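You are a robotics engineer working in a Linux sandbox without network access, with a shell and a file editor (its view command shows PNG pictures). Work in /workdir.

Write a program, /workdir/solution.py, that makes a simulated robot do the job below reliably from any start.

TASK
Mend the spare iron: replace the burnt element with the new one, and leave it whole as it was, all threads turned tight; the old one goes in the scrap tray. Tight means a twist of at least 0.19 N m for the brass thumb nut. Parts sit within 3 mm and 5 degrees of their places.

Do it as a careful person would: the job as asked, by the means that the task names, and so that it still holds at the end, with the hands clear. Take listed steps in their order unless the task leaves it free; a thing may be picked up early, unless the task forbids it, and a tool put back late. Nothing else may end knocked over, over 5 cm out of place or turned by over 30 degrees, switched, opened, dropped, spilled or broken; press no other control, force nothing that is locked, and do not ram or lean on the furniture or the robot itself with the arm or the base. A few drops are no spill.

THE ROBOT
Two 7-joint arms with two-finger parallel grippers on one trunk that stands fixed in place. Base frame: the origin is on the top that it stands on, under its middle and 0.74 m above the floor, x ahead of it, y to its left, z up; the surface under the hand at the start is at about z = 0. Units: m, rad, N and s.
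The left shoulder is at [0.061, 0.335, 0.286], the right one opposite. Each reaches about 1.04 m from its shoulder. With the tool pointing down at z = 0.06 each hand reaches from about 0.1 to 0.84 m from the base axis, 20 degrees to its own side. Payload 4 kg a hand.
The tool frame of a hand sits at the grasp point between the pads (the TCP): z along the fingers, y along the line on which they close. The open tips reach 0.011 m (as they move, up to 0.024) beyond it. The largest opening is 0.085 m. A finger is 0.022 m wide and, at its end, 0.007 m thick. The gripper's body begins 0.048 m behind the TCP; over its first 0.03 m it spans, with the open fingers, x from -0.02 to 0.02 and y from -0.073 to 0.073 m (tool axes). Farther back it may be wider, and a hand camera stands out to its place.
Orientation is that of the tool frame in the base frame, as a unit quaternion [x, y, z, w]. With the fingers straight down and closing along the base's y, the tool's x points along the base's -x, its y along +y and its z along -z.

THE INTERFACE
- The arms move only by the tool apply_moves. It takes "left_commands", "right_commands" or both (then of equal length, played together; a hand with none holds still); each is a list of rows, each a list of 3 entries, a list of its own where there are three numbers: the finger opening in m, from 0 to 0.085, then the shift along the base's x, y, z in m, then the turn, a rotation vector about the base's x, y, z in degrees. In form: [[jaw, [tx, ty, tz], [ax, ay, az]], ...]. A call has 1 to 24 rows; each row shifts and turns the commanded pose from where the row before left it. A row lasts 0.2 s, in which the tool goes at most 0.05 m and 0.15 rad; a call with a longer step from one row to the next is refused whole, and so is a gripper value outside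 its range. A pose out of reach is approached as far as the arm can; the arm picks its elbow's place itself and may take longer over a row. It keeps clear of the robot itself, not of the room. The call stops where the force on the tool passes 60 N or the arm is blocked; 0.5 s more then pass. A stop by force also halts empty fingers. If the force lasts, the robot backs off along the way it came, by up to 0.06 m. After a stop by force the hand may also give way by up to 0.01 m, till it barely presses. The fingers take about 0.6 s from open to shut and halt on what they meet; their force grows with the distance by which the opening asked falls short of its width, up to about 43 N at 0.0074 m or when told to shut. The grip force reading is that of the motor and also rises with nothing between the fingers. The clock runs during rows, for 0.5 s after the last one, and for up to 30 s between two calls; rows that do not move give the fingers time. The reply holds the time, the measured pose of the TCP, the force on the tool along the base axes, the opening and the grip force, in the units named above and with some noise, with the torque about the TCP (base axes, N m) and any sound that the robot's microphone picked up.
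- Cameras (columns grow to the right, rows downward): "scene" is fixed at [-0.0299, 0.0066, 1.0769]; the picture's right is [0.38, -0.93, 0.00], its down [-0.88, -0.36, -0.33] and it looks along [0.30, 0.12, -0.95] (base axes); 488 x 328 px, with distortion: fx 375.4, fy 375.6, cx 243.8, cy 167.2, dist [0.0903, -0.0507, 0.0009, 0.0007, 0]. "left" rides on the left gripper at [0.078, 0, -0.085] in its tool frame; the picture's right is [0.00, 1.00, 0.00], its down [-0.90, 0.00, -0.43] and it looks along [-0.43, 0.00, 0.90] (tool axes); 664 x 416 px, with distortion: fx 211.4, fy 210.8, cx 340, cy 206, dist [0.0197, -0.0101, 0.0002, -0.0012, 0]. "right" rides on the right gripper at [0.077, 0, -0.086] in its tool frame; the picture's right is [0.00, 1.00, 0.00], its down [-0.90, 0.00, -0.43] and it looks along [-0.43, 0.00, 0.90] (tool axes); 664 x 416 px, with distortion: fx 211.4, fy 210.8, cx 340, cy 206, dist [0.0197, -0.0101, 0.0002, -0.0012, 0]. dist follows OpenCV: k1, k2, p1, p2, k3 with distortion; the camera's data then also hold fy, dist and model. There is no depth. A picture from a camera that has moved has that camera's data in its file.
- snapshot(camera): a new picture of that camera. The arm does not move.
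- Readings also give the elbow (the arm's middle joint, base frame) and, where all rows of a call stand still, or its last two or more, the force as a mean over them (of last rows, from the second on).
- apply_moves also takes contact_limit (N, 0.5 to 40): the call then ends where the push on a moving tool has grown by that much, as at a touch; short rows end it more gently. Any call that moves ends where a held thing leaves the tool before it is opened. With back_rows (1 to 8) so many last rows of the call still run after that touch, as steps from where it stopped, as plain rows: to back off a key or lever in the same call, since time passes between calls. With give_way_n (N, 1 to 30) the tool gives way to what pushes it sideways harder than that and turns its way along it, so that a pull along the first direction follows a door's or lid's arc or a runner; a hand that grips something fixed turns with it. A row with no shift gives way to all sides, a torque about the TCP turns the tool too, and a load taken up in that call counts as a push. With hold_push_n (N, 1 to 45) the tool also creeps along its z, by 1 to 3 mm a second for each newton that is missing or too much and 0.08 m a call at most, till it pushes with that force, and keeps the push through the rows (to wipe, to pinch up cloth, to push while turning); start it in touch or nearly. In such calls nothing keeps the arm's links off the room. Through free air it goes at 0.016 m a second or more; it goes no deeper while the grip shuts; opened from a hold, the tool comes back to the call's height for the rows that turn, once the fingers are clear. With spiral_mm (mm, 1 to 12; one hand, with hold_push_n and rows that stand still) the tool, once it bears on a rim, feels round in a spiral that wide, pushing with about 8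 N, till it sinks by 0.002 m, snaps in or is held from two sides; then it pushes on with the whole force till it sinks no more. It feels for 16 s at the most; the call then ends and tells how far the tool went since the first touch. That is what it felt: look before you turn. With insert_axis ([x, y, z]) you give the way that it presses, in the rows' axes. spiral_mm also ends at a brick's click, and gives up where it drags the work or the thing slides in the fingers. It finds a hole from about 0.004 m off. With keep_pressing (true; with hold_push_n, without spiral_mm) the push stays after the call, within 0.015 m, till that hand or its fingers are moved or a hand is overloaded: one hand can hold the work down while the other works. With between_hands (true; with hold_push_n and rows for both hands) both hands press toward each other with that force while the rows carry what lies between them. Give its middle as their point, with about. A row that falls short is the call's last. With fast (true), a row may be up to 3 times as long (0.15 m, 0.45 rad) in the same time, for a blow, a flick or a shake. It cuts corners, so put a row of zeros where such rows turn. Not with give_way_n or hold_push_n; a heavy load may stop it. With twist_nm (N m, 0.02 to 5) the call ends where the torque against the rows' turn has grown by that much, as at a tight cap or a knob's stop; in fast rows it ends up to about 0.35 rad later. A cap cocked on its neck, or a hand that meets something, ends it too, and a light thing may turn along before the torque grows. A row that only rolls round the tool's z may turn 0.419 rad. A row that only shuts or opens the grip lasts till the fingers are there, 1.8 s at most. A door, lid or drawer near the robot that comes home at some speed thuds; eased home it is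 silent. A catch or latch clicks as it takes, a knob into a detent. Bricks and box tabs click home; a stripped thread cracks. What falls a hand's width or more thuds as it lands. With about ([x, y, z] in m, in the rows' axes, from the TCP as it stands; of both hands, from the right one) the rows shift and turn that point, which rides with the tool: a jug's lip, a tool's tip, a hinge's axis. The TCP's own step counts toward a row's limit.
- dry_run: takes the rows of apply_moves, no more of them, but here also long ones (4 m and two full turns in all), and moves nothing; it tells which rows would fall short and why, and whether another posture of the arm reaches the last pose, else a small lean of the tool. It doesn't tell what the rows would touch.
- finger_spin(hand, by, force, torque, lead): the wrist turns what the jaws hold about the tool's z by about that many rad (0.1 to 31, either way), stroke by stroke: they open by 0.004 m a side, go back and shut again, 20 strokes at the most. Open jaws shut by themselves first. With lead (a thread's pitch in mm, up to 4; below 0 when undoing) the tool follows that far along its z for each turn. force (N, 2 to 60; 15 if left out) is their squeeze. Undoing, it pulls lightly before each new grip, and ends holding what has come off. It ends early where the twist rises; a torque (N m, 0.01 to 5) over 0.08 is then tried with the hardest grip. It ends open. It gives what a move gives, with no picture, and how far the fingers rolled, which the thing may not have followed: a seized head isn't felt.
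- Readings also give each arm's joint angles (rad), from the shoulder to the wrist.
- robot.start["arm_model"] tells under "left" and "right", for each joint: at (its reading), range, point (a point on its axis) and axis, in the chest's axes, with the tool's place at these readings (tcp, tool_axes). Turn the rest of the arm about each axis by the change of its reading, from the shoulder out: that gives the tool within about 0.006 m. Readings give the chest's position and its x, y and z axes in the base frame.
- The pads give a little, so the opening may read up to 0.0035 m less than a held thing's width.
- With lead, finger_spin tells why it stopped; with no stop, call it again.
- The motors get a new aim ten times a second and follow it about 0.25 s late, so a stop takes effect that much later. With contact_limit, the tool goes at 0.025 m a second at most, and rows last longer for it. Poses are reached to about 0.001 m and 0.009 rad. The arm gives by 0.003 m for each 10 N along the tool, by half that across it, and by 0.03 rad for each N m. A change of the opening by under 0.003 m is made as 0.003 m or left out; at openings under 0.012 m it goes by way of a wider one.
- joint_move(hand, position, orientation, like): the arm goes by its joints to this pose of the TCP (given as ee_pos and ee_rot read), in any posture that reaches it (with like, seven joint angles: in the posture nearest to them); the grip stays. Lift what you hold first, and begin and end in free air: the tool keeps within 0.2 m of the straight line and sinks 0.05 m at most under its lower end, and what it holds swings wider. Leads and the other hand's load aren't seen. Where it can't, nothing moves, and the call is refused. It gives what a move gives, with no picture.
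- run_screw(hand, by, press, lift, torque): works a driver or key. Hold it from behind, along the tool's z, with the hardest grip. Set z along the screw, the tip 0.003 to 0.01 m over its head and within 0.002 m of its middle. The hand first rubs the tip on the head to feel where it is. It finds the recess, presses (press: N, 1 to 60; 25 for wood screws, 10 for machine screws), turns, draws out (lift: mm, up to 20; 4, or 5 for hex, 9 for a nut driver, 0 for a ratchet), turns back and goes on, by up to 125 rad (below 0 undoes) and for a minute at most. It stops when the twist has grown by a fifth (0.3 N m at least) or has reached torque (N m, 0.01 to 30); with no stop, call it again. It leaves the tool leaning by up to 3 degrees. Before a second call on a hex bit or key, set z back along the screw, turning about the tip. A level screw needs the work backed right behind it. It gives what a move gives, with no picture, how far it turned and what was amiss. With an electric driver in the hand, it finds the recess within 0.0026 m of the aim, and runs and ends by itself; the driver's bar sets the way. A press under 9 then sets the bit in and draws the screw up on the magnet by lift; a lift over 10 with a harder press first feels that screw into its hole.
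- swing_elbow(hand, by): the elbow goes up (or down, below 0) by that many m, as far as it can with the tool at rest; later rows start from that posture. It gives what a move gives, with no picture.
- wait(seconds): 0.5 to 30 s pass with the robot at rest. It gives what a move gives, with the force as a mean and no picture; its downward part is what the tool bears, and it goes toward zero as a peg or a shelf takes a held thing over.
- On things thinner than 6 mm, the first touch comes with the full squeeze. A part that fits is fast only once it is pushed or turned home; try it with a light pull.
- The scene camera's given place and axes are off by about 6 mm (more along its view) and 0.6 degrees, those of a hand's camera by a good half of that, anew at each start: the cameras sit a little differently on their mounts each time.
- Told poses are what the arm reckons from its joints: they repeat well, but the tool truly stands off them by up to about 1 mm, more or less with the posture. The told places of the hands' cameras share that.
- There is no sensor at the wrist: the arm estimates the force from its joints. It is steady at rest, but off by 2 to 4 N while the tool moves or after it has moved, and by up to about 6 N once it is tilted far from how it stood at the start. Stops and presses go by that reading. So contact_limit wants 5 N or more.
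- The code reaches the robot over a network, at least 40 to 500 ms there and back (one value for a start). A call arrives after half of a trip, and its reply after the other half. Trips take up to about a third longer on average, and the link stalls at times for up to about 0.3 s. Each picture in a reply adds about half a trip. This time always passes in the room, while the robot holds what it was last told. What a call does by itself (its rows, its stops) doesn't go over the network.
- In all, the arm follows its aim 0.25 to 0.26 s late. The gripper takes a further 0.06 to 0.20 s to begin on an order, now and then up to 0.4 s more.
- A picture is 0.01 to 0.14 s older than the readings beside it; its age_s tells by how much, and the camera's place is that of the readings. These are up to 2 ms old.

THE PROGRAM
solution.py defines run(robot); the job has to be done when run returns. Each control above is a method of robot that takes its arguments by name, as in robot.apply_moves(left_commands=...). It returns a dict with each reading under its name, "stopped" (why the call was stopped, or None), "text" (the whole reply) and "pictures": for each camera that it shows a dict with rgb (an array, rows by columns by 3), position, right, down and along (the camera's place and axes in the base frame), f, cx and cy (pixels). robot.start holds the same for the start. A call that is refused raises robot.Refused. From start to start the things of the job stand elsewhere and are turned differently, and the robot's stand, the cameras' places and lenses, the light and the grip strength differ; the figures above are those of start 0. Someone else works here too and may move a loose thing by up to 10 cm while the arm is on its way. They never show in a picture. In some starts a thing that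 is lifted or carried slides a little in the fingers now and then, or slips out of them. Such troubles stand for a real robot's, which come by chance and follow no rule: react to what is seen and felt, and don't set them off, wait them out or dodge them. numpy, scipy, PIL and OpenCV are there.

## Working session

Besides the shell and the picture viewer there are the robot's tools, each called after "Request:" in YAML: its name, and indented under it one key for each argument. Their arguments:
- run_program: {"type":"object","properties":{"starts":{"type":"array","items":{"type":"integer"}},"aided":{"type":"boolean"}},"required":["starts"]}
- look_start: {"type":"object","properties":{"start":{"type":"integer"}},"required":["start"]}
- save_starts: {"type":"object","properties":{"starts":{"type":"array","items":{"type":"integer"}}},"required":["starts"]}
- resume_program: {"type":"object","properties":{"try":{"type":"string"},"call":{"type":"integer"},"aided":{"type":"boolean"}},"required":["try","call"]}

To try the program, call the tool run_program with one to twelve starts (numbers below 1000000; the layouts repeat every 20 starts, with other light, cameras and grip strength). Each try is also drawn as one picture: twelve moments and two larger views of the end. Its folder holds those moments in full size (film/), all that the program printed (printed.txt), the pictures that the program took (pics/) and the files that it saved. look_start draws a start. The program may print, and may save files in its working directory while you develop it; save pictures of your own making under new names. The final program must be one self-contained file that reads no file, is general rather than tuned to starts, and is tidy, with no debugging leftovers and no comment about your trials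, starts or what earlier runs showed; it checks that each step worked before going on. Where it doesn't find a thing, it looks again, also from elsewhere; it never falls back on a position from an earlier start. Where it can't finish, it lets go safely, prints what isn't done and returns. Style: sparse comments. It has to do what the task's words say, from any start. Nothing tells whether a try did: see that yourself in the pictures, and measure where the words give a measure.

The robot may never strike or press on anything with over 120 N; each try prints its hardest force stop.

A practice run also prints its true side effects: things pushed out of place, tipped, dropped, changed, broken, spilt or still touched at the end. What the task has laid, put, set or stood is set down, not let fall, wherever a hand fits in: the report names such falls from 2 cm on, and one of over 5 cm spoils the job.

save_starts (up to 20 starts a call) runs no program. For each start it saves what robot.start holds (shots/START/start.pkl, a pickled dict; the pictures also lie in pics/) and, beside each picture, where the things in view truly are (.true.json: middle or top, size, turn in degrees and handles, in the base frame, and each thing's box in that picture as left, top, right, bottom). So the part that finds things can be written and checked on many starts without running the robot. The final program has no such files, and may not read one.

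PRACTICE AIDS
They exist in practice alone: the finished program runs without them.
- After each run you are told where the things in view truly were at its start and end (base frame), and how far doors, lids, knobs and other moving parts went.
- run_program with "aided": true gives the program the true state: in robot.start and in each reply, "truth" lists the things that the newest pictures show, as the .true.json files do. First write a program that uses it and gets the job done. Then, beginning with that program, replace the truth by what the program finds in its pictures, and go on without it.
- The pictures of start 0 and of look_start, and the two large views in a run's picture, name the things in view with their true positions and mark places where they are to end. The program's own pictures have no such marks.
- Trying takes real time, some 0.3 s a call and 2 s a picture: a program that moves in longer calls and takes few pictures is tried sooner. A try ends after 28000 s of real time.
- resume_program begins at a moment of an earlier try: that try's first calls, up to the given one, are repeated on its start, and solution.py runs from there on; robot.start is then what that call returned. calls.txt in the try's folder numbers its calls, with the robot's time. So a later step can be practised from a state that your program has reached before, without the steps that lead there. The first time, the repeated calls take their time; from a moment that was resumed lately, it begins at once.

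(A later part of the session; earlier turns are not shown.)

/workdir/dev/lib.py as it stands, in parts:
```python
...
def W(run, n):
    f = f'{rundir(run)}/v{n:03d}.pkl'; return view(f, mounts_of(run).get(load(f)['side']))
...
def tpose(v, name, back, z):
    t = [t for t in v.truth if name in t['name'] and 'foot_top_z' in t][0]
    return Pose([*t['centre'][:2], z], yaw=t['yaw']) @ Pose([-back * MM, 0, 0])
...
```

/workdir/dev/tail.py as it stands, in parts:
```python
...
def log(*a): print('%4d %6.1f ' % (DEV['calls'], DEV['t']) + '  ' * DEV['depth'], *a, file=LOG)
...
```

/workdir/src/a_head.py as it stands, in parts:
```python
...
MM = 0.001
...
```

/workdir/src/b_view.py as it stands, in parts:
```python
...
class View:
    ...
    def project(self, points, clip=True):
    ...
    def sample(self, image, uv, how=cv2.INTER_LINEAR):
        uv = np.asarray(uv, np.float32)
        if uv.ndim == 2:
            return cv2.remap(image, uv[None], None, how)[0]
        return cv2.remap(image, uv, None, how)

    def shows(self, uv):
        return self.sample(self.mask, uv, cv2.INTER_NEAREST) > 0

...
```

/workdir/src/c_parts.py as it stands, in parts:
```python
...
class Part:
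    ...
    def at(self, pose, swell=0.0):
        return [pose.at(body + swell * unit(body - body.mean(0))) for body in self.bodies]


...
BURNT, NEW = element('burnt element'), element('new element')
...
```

View /workdir/v/a.png

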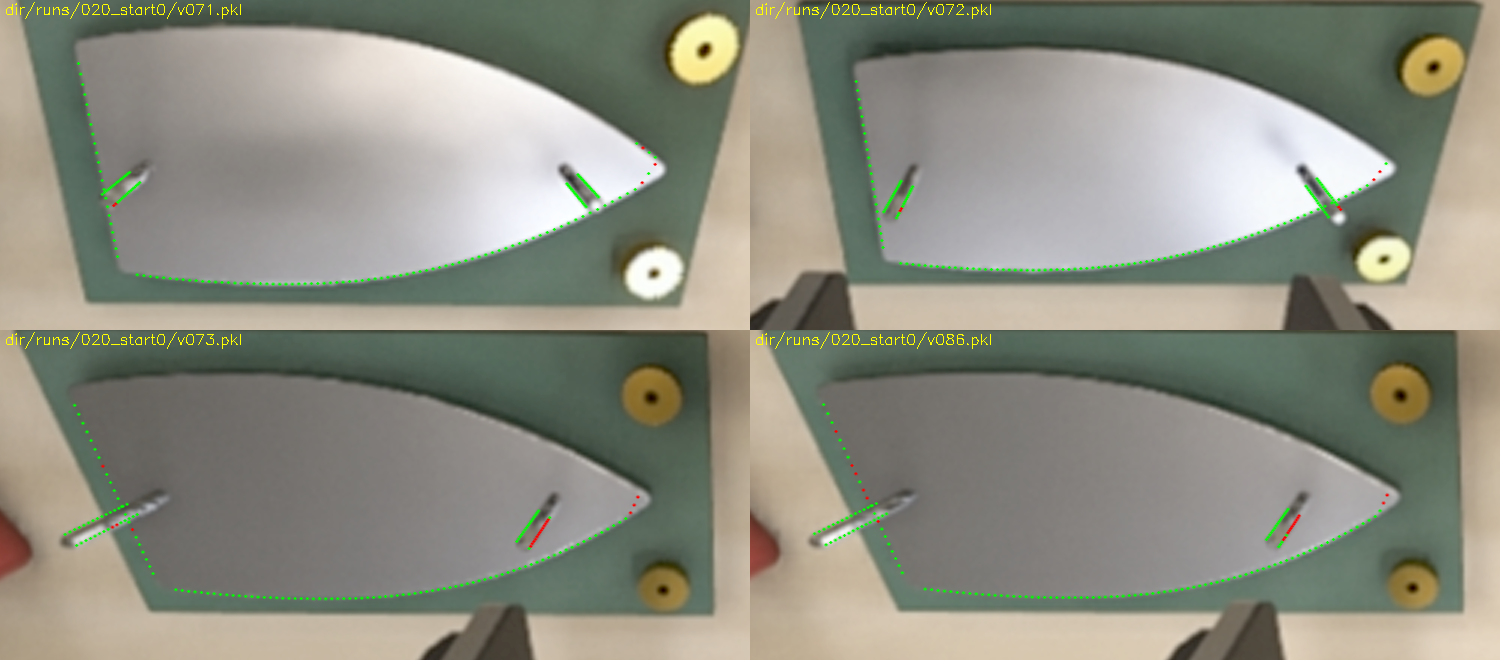

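```bash
cd /workdir && python - <<'EOF'
exec(open('dev/lib.py').read())
def stats(v,part,P,z):
    def ch(pts):
        uv=v.project(P.at(pts)); ok=v.shows(uv); c=v.sample(cv2.GaussianBlur(v.rgb,(0,0),1.2),uv).astype(float)[ok]
        r,g,b=np.log(c+12).T; return np.stack([r-g,g-b,g],1)
    ins=np.array([(x,y,z) for x in range(55,170,4) for y in range(-25,26,4)])*MM
    red,yel,br=np.log(v.rgb[v.mask>0][::7]+12.).T; red,yel,br=red-yel,yel-br,yel
    wd=(red>0)&(red<.35)&(yel>.08)&(yel<.55)&(br>np.percentile(br,35)); t=np.array([np.median(c[wd]) for c in (red,yel,br)])
    return np.percentile(ch(ins)-t,[10,50,90],axis=0).T.round(2).tolist()
for run,n,name,back,z,zz in (('020_start7',64,'burnt',99,.02,3),('020_start7',72,'burnt',99,.004,3),('020_start0',69,'burnt',99,.0,3),('019_start0',66,'burnt',99,.02,3),('019_start0',66,'pressure',99,0,8),('020_start0',72,'pressure',99,.003,8),('020_start0',86,'pressure',99,.003,8),('020_start0',73,'new el',99,0,3),('020_start0',71,'new el',99,0,3),('020_start0',74,'new el',99,0,3),('018_start2',16,'new el',99,0,3),('018_start2',2,'new el',99,0,3)):
    v=W(run,n)
    try: print(run,n,name,stats(v,NEW,tpose(v,name,back,z),zz))
    except Exception as e: print(run,n,name,'-')
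EOF
```

```text
020_start7 64 burnt [[-0.02, 0.13, 0.16], [-0.18, 0.0, 0.09], [-0.78, -0.42, -0.25]]
020_start7 72 burnt [[-0.03, 0.11, 0.16], [-0.09, 0.1, 0.19], [-1.47, -0.97, -0.6]]
020_start0 69 burnt -
019_start0 66 burnt [[-0.0, 0.11, 0.14], [-0.17, 0.01, 0.08], [-0.77, -0.3, -0.2]]
019_start0 66 pressure [[-0.12, -0.08, -0.07], [-0.21, -0.17, -0.15], [-1.02, -0.71, -0.6]]
020_start0 72 pressure [[-0.09, -0.08, -0.06], [-0.19, -0.18, -0.17], [-0.79, -0.61, -0.5]]
020_start0 86 pressure [[-0.09, -0.07, -0.05], [-0.17, -0.16, -0.13], [-1.08, -0.93, -0.74]]
020_start0 73 new el [[-0.08, -0.08, -0.07], [-0.14, -0.13, -0.11], [0.0, 0.1, 0.18]]
020_start0 71 new el [[-0.08, -0.08, -0.07], [-0.14, -0.13, -0.11], [0.15, 0.26, 0.33]]
020_start0 74 new el [[-0.07, -0.06, -0.04], [-0.13, -0.11, -0.09], [-0.06, 0.06, 0.18]]
018_start2 16 new el [[-0.08, -0.08, -0.08], [-0.14, -0.13, -0.12], [0.0, 0.06, 0.15]]
018_start2 2 new el [[-0.11, -0.09, -0.08], [-0.15, -0.14, -0.12], [0.1, 0.14, 0.22]]
```

```bash
cd /workdir && ls && wc -l src/*.py dev/*.py && cat src/a_head.py src/b_view.py
```

```text
build.py
dev
pics
runs
shots
solution.py
src
start0
v
    73 src/a_head.py
   205 src/b_view.py
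   114 src/c_parts.py
   117 src/d_find.py
   211 src/e_arm.py
   269 src/f_bench.py
   304 src/g_job.py
   103 dev/base.py
    39 dev/bundle.py
    35 dev/cal0.py
    35 dev/cal1.py
    29 dev/calall.py
    20 dev/e1.py
    11 dev/e2.py
    26 dev/e3.py
    16 dev/e4.py
    41 dev/e5.py
    42 dev/e6.py
    27 dev/e7.py
    34 dev/e8.py
    20 dev/e9.py
    58 dev/lib.py
    12 dev/m1.py
    16 dev/m2.py
    12 dev/mont.py
     5 dev/t1.py
    41 dev/t2.py
     9 dev/t3.py
    24 dev/t4.py
    15 dev/t5.py
    18 dev/t6.py
   104 dev/tail.py
    33 dev/tools.py
    32 dev/vis0.py
  2150 total
"""Replaces the burnt element of the spare iron and screws the iron together again."""
import copy
import itertools

import cv2
import numpy as np
from scipy.spatial.transform import Rotation

MM = 0.001
UP = np.array([0.0, 0.0, 1.0])


class Trouble(Exception):
    """A step did not work."""


def unit(v):
    return v / (np.linalg.norm(v, axis=-1, keepdims=True) + 1e-12)


def wrap(degrees):
    return (degrees + 180) % 360 - 180


def rot(vector):
    return cv2.Rodrigues(np.asarray(vector, float))[0]


def rotvec(R):
    return Rotation.from_matrix(R).as_rotvec()


def rot_z(degrees):
    return rot(UP * np.radians(degrees))


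def rot_y(degrees):
    return rot([0, np.radians(degrees), 0])


class Pose:
    def __init__(self, p, R=None, yaw=0.0):
        self.p = np.array(p, float)
        self.R = rot_z(yaw) if R is None else R

    def __matmul__(self, other):
        return Pose(self.at(other.p), self.R @ other.R)

    def at(self, points):
        return np.asarray(points, float) @ self.R.T + self.p

    def inv(self):
        return Pose(-self.R.T @ self.p, self.R.T)

    def moved(self, shift):
        return Pose(self.p + shift, self.R)

    def at_height(self, z):
        return Pose([self.p[0], self.p[1], z], self.R)

    def turned(self, degrees):
        return Pose(self.p, rot_z(degrees) @ self.R)

    def level(self, z):
        return Pose([self.p[0], self.p[1], z], yaw=self.yaw)

    @property
    def yaw(self):
        return np.degrees(np.arctan2(-self.R[0, 1], self.R[1, 1]))

    @property
    def tilt(self):
        return np.degrees(np.arccos(min(1.0, abs(self.R[2, 2]))))


# ---------------------------------------------------------------- pictures

class View:
    """A hand camera's picture, with the correction of the camera's mount."""

    def __init__(self, picture, tool, opening, mount):
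        self.rgb = picture['rgb']
        self.light = (self.rgb.astype(np.float32) / 255) ** 2.2
        self.focal = np.array([picture['f'], picture['fy']])
        self.middle = np.array([picture['cx'], picture['cy']])
        self.dist = np.array(picture['dist'], float)
        u, _, vt = np.linalg.svd(np.array([picture[k] for k in ('right', 'down', 'along')], float).T)
        self.told = Pose(picture['position'], u @ vt)
        self.tool, self.opening = tool, opening
        self.set_mount(mount)

    def set_mount(self, mount):
        self.camera = self.told @ Pose(mount[:3], rot(mount[3:]))
        self.mask = np.pad(np.full(np.subtract(self.rgb.shape[:2], 6), 255, np.uint8), 3)
        self.mask = self.without(self.tool.at(body) for body in gripper_bodies(self.opening)).mask

    def without(self, bodies):
        """The same view with these convex bodies masked out."""
        view = copy.copy(self)
        view.mask = self.mask.copy()
        for body in bodies:
            body = body[(body - self.camera.p) @ self.camera.R[:, 2] > 0.005]
            if len(body) > 2:
                corners = self.project(body, clip=False).clip(-5000, 5000)
                cv2.fillConvexPoly(view.mask, cv2.convexHull(corners.round().astype(np.int32)), 0)
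        return view

    def project(self, points, clip=True):
        d = (points - self.camera.p) @ self.camera.R
        depth = np.maximum(d[..., 2], 1e-3)
        x, y = d[..., 0] / depth, d[..., 1] / depth
        k1, k2, p1, p2, k3 = self.dist
        r2 = np.minimum(x * x + y * y, 4.5)
        k = 1 + r2 * (k1 + r2 * (k2 + r2 * k3))
        uv = np.stack([x * k + 2 * p1 * x * y + p2 * (r2 + 2 * x * x),
                       y * k + 2 * p2 * x * y + p1 * (r2 + 2 * y * y)], -1) * self.focal + self.middle
        return np.where((r2 >= 4.5)[..., None], -1e3, uv) if clip else uv

    def sample(self, image, uv, how=cv2.INTER_LINEAR):
        uv = np.asarray(uv, np.float32)
        if uv.ndim == 2:
            return cv2.remap(image, uv[None], None, how)[0]
        return cv2.remap(image, uv, None, how)

    def shows(self, uv):
        return self.sample(self.mask, uv, cv2.INTER_NEAREST) > 0

    def from_above(self, z, middle, reach, step):
        """The plane at height z as a map: columns run along x, rows along y."""
        ticks = np.arange(-reach, reach + step / 2, step)
        x, y = np.meshgrid(middle[0] + ticks, middle[1] + ticks)
        points = np.stack([x, y, np.full_like(x, z)], -1)
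        uv = self.project(points)
        return self.sample(self.rgb, uv, cv2.INTER_CUBIC).astype(np.float32), self.shows(uv), points


def gripper_bodies(opening):
    """Boxes in the tool frame that enclose the gripper."""
    def slab(*sections):
        return np.array([[x, y, z] for half, near, far, z in sections for x in (-half, half) for y in (near, far)])

    gap, tip = opening / 2, tip_length(opening)
    bodies = [slab((0.015, -0.04, 0.04, -0.048), (0.033, -0.04, 0.04, -0.065))]
    for side in (1, -1):
        for sections in (((0.011, gap, gap + 0.008, tip), (0.011, gap, gap + 0.009, tip - 0.038)),
                         ((0.008, gap + 0.006, gap + 0.013, tip - 0.018), (0.013, gap + 0.005, gap + 0.026, tip - 0.05)),
                         ((0.018, gap + 0.003, gap + 0.024, tip - 0.047), (0.018, 0.008, 0.06, -0.085))):
            bodies.append(slab(*sections) * [1, side, 1])
    return bodies


def tip_length(opening):
    return 0.0245 - 0.0135 * (opening / 0.085) ** 2.5


class Shape:
    """Points along a thing's edges and dark lines. green is 1 where the mat lies inside them, -1 outside."""

    FIELDS = 'points', 'tangents', 'sign', 'line', 'facing', 'radius'

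    def __init__(self, *strokes, green=0):
        self.green = green
        for name, columns in zip(self.FIELDS, zip(*strokes)):
            setattr(self, name, np.concatenate(columns))

    def seen_from(self, view, pose, index=slice(None)):
        points, tangents = pose.at(self.points[index]), self.tangents[index] @ pose.R.T
        return points + self.radius[index, None] * unit(np.cross(tangents, view.camera.p - points)), tangents


def stroke(corners, z, step=3, closed=True, sign=0, line=False, side=0, trim=0.0, radius=0.0):
    """Edge points along a polygon in mm.

    sign is 1 where an anticlockwise polygon is dark inside. side 1 keeps the edges that face away from
    the camera, -1 those that face it. With a radius, the polygon is the axis of a rod.
    """
    corners = np.array([(*c, z)[:3] for c in corners], float)
    points, tangents = [], []
    for a, b in zip(corners, np.roll(corners, -1, 0) if closed else corners[1:]):
        length = np.linalg.norm(b - a)
        count = max(1, round(length * (1 - 2 * trim) / step))
        share = trim + (1 - 2 * trim) * (np.arange(count) + 0.5) / count
        points.append(a + (b - a) * share[:, None])
        tangents.append(np.tile((b - a) / length, (count, 1)))
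    points, tangents = np.vstack(points) * MM, np.vstack(tangents)
    each = np.ones(len(points))
    return points, tangents, each * sign, each * line > 0, np.cross(UP, tangents) * side, each * radius * MM


def circle(x, y, radius, count=16):
    a = np.arange(count) * 2 * np.pi / count
    return np.stack([np.cos(a), np.sin(a)], 1) * radius / np.cos(np.pi / count) + [x, y]


def box(x0, x1, y0, y1):
    return [(x0, y0), (x1, y0), (x1, y1), (x0, y1)]


def trace(view, shape, pose, reach):
    """Searches across each point of the shape for its edge or line in the picture."""
    points, tangents = shape.seen_from(view, pose)
    uv = view.project(points)
    along = unit(view.project(points + 1e-4 * tangents) - uv)
    across = along[:, ::-1] * [-1, 1]
    seen = view.shows(uv) & view.shows(uv + 2 * across) & view.shows(uv - 2 * across)
    seen &= np.sum((view.camera.p - points) * (shape.facing @ pose.R.T), 1) >= 0
    index = np.flatnonzero(seen)
    if not len(index):
        return index, np.zeros((0, 2)), np.zeros((0, 2)), np.zeros(0)
    uv, along, across = uv[index], along[index], across[index]
    offsets = np.arange(-reach - 2, reach + 2.25, 0.5)
    spots = uv[:, None] + across[:, None] * offsets[:, None]
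    profile = sum(view.sample(view.light, spots + k * along[:, None], cv2.INTER_CUBIC) for k in (-1, 0, 1)) / 3
    profile /= (profile.mean((1, 2), keepdims=True).clip(0) + 0.004) ** 0.55
    slope = profile[:, 4:-2] - profile[:, 2:-4]
    sign = shape.sign[index, None]
    response = np.linalg.norm(slope, axis=2) * (slope[..., 0] * sign >= 0)
    if shape.green:
        green = np.log((profile[..., 1].clip(0) + 0.01) / (profile[..., 0].clip(0) + 0.01))
        response *= (green[:, :-6] - green[:, 6:]) * shape.green > 0.35
    grey = profile.mean(2)
    valley = np.minimum(grey[:, 6:], grey[:, :-6]) + (grey[:, 6:] + grey[:, :-6]) / 2 - 2 * grey[:, 3:-3]
    response = np.where(shape.line[index, None], valley, response) * view.shows(spots[:, 3:-3])
    before, here, after = response[:, :-2], response[:, 1:-1], response[:, 2:]
    offsets = offsets[4:-4]
    best = np.argmax(here * ((here >= before) & (here > after)) / (1 + (offsets / reach * 1.5) ** 2), 1)
    a, b, c = (r[np.arange(len(best)), best] for r in (before, here, after))
    peak = (b >= a) & (b > c)
    shift = offsets[best] + 0.25 * (a - c) / np.minimum(a - 2 * b + c, -1e-9) * peak
    return index, uv + across * shift[:, None], across, np.clip((b - 0.015) / 0.06, 0, 1) * peak


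def misses(view, shape, pose, traced):
    index, found, across, _ = traced
    return np.sum((view.project(shape.seen_from(view, pose, index)[0]) - found) * across, 1)


def solve(residuals, size, prior, scale):
    """Gauss-Newton with Cauchy weights; residuals(x) gives misses and their weights."""
    x = np.zeros(size)
    miss, weight = residuals(x)
    jacobian = np.stack([(residuals(x + 1e-6 * e)[0] - miss) / 1e-6 for e in np.eye(size)], 1)
    offset, spread = prior
    for _ in range(8):
        w = weight / (1 + ((miss + jacobian @ x) / scale) ** 2) / (1 + scale ** 2)
        x = -np.linalg.solve(jacobian.T @ (jacobian * w[:, None]) + np.diag(spread ** -2.0),
                             jacobian.T @ (w * miss) + offset / spread ** 2)
    return x


def fit(views, shape, pose, spread, reaches=(6, 4, 3, 2, 2)):
    """Moves the shape onto its edges. spread: freedom along and about its axes in mm and degrees.

    Returns the pose, the share of its visible edges that were met, and the share that is visible.
    """
    spread = np.array(spread, float) * ([MM] * 3 + [np.pi / 180] * 3)
    middle = shape.points.mean(0)
    start, total = pose, np.zeros(6)

    def placed(x):
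        turn = rot(x[3:])
        return start @ Pose(middle + x[:3] - turn @ middle, turn)

    for reach in reaches:
        traces = [trace(view, shape, pose, reach) for view in views]
        weight = np.concatenate([t[3] for t in traces])
        if weight.sum() < 6:
            return pose, 0.0, 0.0

        def residuals(x):
            trial = placed(total + x)
            return np.concatenate([misses(v, shape, trial, t) for v, t in zip(views, traces)]), weight

        total = total + solve(residuals, 6, (total, spread), reach / 5)
        pose = placed(total)
    miss, _ = residuals(np.zeros(6))
    met = np.mean((abs(miss) < 0.7) * np.minimum(1, 2 * weight))
    return pose, met, len(weight) / len(shape.points) / len(views)
```

```bash
cd /workdir && cat src/c_parts.py src/d_find.py
```

```text
# ---------------------------------------------------------------- the parts
# Their sizes are in mm from the heel hole, x toward the nose, z up from the underside.

SPAN = 181
HOLES = np.array([[0, 0, 0], [SPAN * MM, 0, 0]])
TRAY_FLOOR, MAT_TOP, SOLE_TOP, THREAD_TOP, STUD_TOP = 0.004, 0.009, 0.0202, 0.063, 0.067


def half_width(x, heel, tip, half):
    widest = heel + 0.3 * (tip - heel)
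    back = np.clip(widest - x, 0, None) / (widest - heel)
    front = np.clip(x - widest, 0, None) / (tip - widest)
    return half * (1 - 0.1 * back ** 2 - front ** 2.2)


def outline(heel, tip, half, cut=0):
    x = np.linspace(heel, tip - cut, 41)
    y = half_width(x, heel, tip, half)
    return list(zip(x, -y))[:-1] + list(zip(x, y))[::-1]


def sheet(z, radius):
    return [stroke(outline(-12, 210, 47.5), z, step=4, side=1)] + [
        stroke(circle(x, 0, radius, 12), z, side=1) for x in (0, SPAN)]


def wires():
    k = np.arange(47)
    x = -5.07 + 4.01 * k
    y = np.where(k % 2, 7.7, half_width(x, -12, 210, 47.5) - 4.3)
    return [stroke(list(zip(x[run], side * y[run])), 3, step=5, closed=False, line=True, trim=0.25)
            for side in (1, -1) for run in (slice(7), slice(15, None))]


def raised(corners, low, high, closed=True):
    return [stroke(corners, z, step=2, closed=closed, sign=1, side=side, trim=0.1) for z, side in ((low, -1), (high, 1))]


def rod(a, b, radius, sign=0):
    return [stroke(ends, 0, step=2, closed=False, sign=sign, radius=radius) for ends in ((a, b), (b, a))]


def cover_edges():
    top, bevel = outline(-12.4, 212, 47.5), outline(-16, 215, 51.1)
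    return [stroke(top[12:-12], 36, step=4, closed=False, side=1), stroke([top[-1], top[0]], 36, closed=False),
            stroke(bevel[-14:] + bevel[:14], 31.5, step=4, closed=False, side=1),
            *raised(box(18.9, 47, 21.9, 42), 36, 38.6),
            *raised([(48, 16), (37, 16), (37, -16), (48, -16)], 36, 39, closed=False),
            stroke(circle(43, -33, 4.1, 12), 36), stroke(circle(0, 0, 3.7, 12), 36),
            *(stroke(circle(x, 32, 1.8, 6), 39.5, sign=-1) for x in (26, 40))]


def handle_edges():
    """The handle's outline as the hand that holds it sees it."""
    bend = np.array([122.5, 0, 80])
    ways = [0.01 * np.array([np.cos(a), np.sin(a), 0]) for a in np.radians(np.arange(15, 166, 15))]
    return rod((68, 0, 85), (82, 0, 85), 12.1, 1) + [
        stroke([bend - way, bend + way], 0, closed=False, sign=1, radius=12.1) for way in ways]


def prism(corners, low, high):
    return np.array([(x, y, z) for z in (low, high) for x, y in corners]) * MM


class Part:
    """What a thing looks like and how it is held.

    Its patches, at the height face, pass the test named by colour, and a rim round them does not.
    The finger tips end at grip and find it width wide. On the iron its underside rests at seat,
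    and the studs enter its holes at entry.
    """

    def __init__(self, name, shape, footprint, top, colour, face, patches=None, rim=10, held=None, handle=None,
                 grip=(0, 0, 0), width=0, seat=0.0, entry=0):
        self.name, self.shape, self.held = name, shape, held or shape
        self.bodies = [prism(footprint, 0, top)] + ([] if handle is None else [handle])
        self.footprint = self.bodies[0][:len(footprint)]
        self.middle = (self.footprint.max(0) + self.footprint.min(0)) / 2
        self.radius = np.linalg.norm(self.footprint - self.middle, axis=1).max()
        self.colour, self.face, self.rim = colour, face * MM, rim * MM
        self.patches = [np.array([(x, y, 0) for x, y in patch]) * MM for patch in patches or [footprint]]
        self.grip, self.width, self.seat, self.entry = np.array(grip) * MM, width * MM, seat, entry * MM

    def at(self, pose, swell=0.0):
        return [pose.at(body + swell * unit(body - body.mean(0))) for body in self.bodies]


def element(name):
    return Part(name, Shape(*sheet(3, 3.75), *wires()), outline(-12, 210, 47.5), 3, 'not bare', 3, rim=20,
                grip=(37, 0, 4.5), width=24, seat=SOLE_TOP)


def nut(name):
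    shape = Shape(stroke(circle(0, 0, 12.15, 32), 14), stroke(circle(0, 0, 3.3, 24), 14, sign=1),
                  stroke(circle(0, 0, 12.15, 24), 0, side=-1))
    return Part(name, shape, circle(0, 0, 12.5), 14, 'brass', 12, grip=(0, 0, 3), width=24, seat=0.057)


MAT = Part('mat', Shape(stroke(box(-150, 150, -75, 75), 8.2, step=5, sign=1, side=1), green=1),
           box(-150, 150, -75, 75), 8.2, 'green', 8.2, rim=15,
           patches=[box(-150, -126, -75, 75), box(126, 150, -75, 75), box(-150, 150, -75, -58), box(-150, 150, 58, 75)])
TRAY = Part('scrap tray', Shape(stroke(box(-135, 135, -72.5, 72.5), 28, step=5, side=1, trim=0.08)),
            box(-135, 135, -72.5, 72.5), 28, 'red', 24, rim=15)
SOLE = Shape(stroke(outline(-21, 226, 56.6, 6), 0, step=4, side=1), green=-1)
BURNT, NEW = element('burnt element'), element('new element')
PLATE = Part('pressure plate', Shape(*sheet(8, 4.1), stroke(box(25.3, 48.6, -14.6, 14.6), 8, step=2, trim=0.1)),
             outline(-12, 210, 47.5), 8, 'not bare', 8, rim=20, grip=(88, 0, 10), width=12, seat=SOLE_TOP + 0.003)
COVER = Part('cover', Shape(*cover_edges(), stroke(circle(SPAN, 0, 3.7, 12), 36)), outline(-20, 223, 55.5), 36,
             'not bare', 25, rim=20,
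             held=Shape(*cover_edges(), *handle_edges()), handle=prism(box(37, 143, -14, 14), 36, 100),
             grip=(90.3, 0, 69), width=23, seat=0.022, entry=28)
NUTS = nut('heel nut'), nut('nose nut')


# ---------------------------------------------------------------- finding things

FLAT = (4, 4, 0.01, 0.01, 0.01, 3)
FREE = (3, 3, 3, 3, 3, 3)


def disc(radius):
    return cv2.getStructuringElement(cv2.MORPH_ELLIPSE, (2 * round(radius) + 1,) * 2)


def colour_tests(view, image):
    """How well each spot of a map passes each test, from 0 to 1; colours are taken against the table's."""
    def channels(rgb):
        r, g, b = np.moveaxis(np.log(rgb.clip(0) + np.float32(12)), -1, 0)
        return r - g, g - b, g

    def above(value, limit, blur):
        return np.clip((value - limit) / blur / 2 + 0.5, 0, 1)

    red, yellow, bright = channels(view.rgb[view.mask > 0][::7])
    wooden = (red > 0) & (red < 0.35) & (yellow > 0.08) & (yellow < 0.55) & (bright > np.percentile(bright, 35))
    table = [np.median(c[wooden]) for c in (red, yellow, bright)] if wooden.sum() > 50 else (0.15, 0.25, 5.2)
    red, yellow, bright = (c - t for c, t in zip(channels(cv2.GaussianBlur(image, (0, 0), 0.7)), table))
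    bare = above(red + yellow, -0.1, 0.08) * above(-red, -0.16, 0.04) * above(-yellow, -0.27, 0.05) * above(bright, -0.9, 0.1)
    return {'green': above(-red, 0.23, 0.06), 'red': above(red, 0.4, 0.1),
            'brass': above(yellow, 0.25, 0.1) * above(-red, -0.35, 0.1), 'bare': bare, 'not bare': 1 - bare}


def colour_map(views, test, z, middle, reach, step):
    """The test's outcome over the plane at height z, from -1 to 1, and the map's points. Near views count most."""
    total, count = 0, 1e-6
    for view in views:
        image, shown, points = view.from_above(z, middle, reach, step)
        distance = np.linalg.norm(points - view.camera.p, axis=2)
        weight = shown * (distance < 0.75) / distance ** 3
        total, count = total + weight * (2 * colour_tests(view, image)[test] - 1), count + weight
    return (total / count).astype(np.float32), points


def stencil(part, yaw, step):
    """Weights for a map: positive over the part's patches, negative round them."""
    half = int((part.radius + part.rim) / step) + 2
    inside = np.zeros((2 * half + 1,) * 2, np.uint8)
    for patch in part.patches:
        corners = ((patch - part.middle) @ rot_z(yaw).T)[:, :2] / step + half
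        cv2.fillPoly(inside, [(corners * 16).round().astype(np.int32)], 1, shift=4)
    rim = (cv2.distanceTransform(1 - inside, cv2.DIST_L2, 3) < part.rim / step) & (inside == 0)
    return (inside / inside.sum() - rim / rim.sum()).astype(np.float32) / 2


def candidates(views, part, z, middle, reach, yaws):
    """Poses within reach of middle where the colours suit the part, the likeliest first."""
    step = 0.003 if part.radius > 0.05 else 0.0015
    evidence, points = colour_map(views, part.colour, z + part.face, middle, reach + part.radius + part.rim, step)
    within = np.linalg.norm(points[..., :2] - middle[:2], axis=2) <= reach
    peaks = []
    for yaw in yaws:
        score = cv2.filter2D(evidence, -1, stencil(part, yaw, step), borderType=cv2.BORDER_CONSTANT) * within
        tops = np.argwhere((score > 0.15) & (score == cv2.dilate(score, np.ones((11, 11), np.uint8))))
        peaks += [(score[r, c], points[r, c], yaw) for r, c in tops]
    kept = []
    for score, point, yaw in sorted(peaks, key=lambda peak: -peak[0]):
        if all(np.linalg.norm(point - p) > 0.02 or abs(wrap(yaw - a)) > 25 for _, p, a in kept):
            kept.append((score, point, yaw))
            if len(kept) == 6:
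                break
    return [(Pose([*point[:2], z], yaw=yaw) @ Pose(-part.middle), score) for score, point, yaw in kept]


def settle(views, shape, pose, spread, nudge=0.004):
    """Fits from the pose, then from poses round the best fit while that helps. Returns what fit does."""
    middle = shape.points.mean(0)
    best = fit(views, shape, pose, spread)
    for _ in range(4):
        before = best[1]
        for x, y, yaw in ((2, 0, 0), (-2, 0, 0), (0, 1, 0), (0, -1, 0), (0, 0, 3), (0, 0, -3), (1, 0, 0), (-1, 0, 0)):
            if best[1] > 0.85:
                return best
            start = pose @ Pose(middle + nudge * np.array([x, y, 0]), yaw=yaw) @ Pose(-middle)
            other = fit(views, shape, start, spread)
            if other[1] > best[1] + 0.03:
                best = other
        if best[1] == before:
            break
        pose = best[0] if max(spread[3:5]) < 1 else Pose(best[0].p, pose.R)
    return best


def sure(result):
    return result[1] > 0.55 and result[2] > 0.2


def calibrate(views, mat):
    """Works out how a hand's camera sits on its mount from several views of the mat."""
    spread = np.array([0.005] * 3 + [0.008] * 3 + [0.01, 0.01, 0.0004, 0.001, 0.001, 0.05, 0.2])
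    x = np.zeros(13)

    def placed(x):
        for view in views:
            view.set_mount(x[:6])
        return Pose(mat.p + x[6:9], rot(x[9:12]) @ mat.R)

    for reach in (20, 14, 10, 6, 4, 3, 2, 2):
        pose = placed(x)
        traces = [trace(view, MAT.shape, pose, reach) for view in views]
        weight = np.concatenate([t[3] for t in traces])

        def residuals(change):
            trial = placed(x + change)
            miss = [misses(view, MAT.shape, trial, t) for view, t in zip(views, traces)]
            return np.concatenate(miss) + x[12] + change[12], 4 * weight

        x = x + solve(residuals, 13, (x, spread), reach / 4)
    met = np.sum((abs(residuals(np.zeros(13))[0]) < 0.5) & (weight > 0.3))
    return x[:6], placed(x).level(0), met
```

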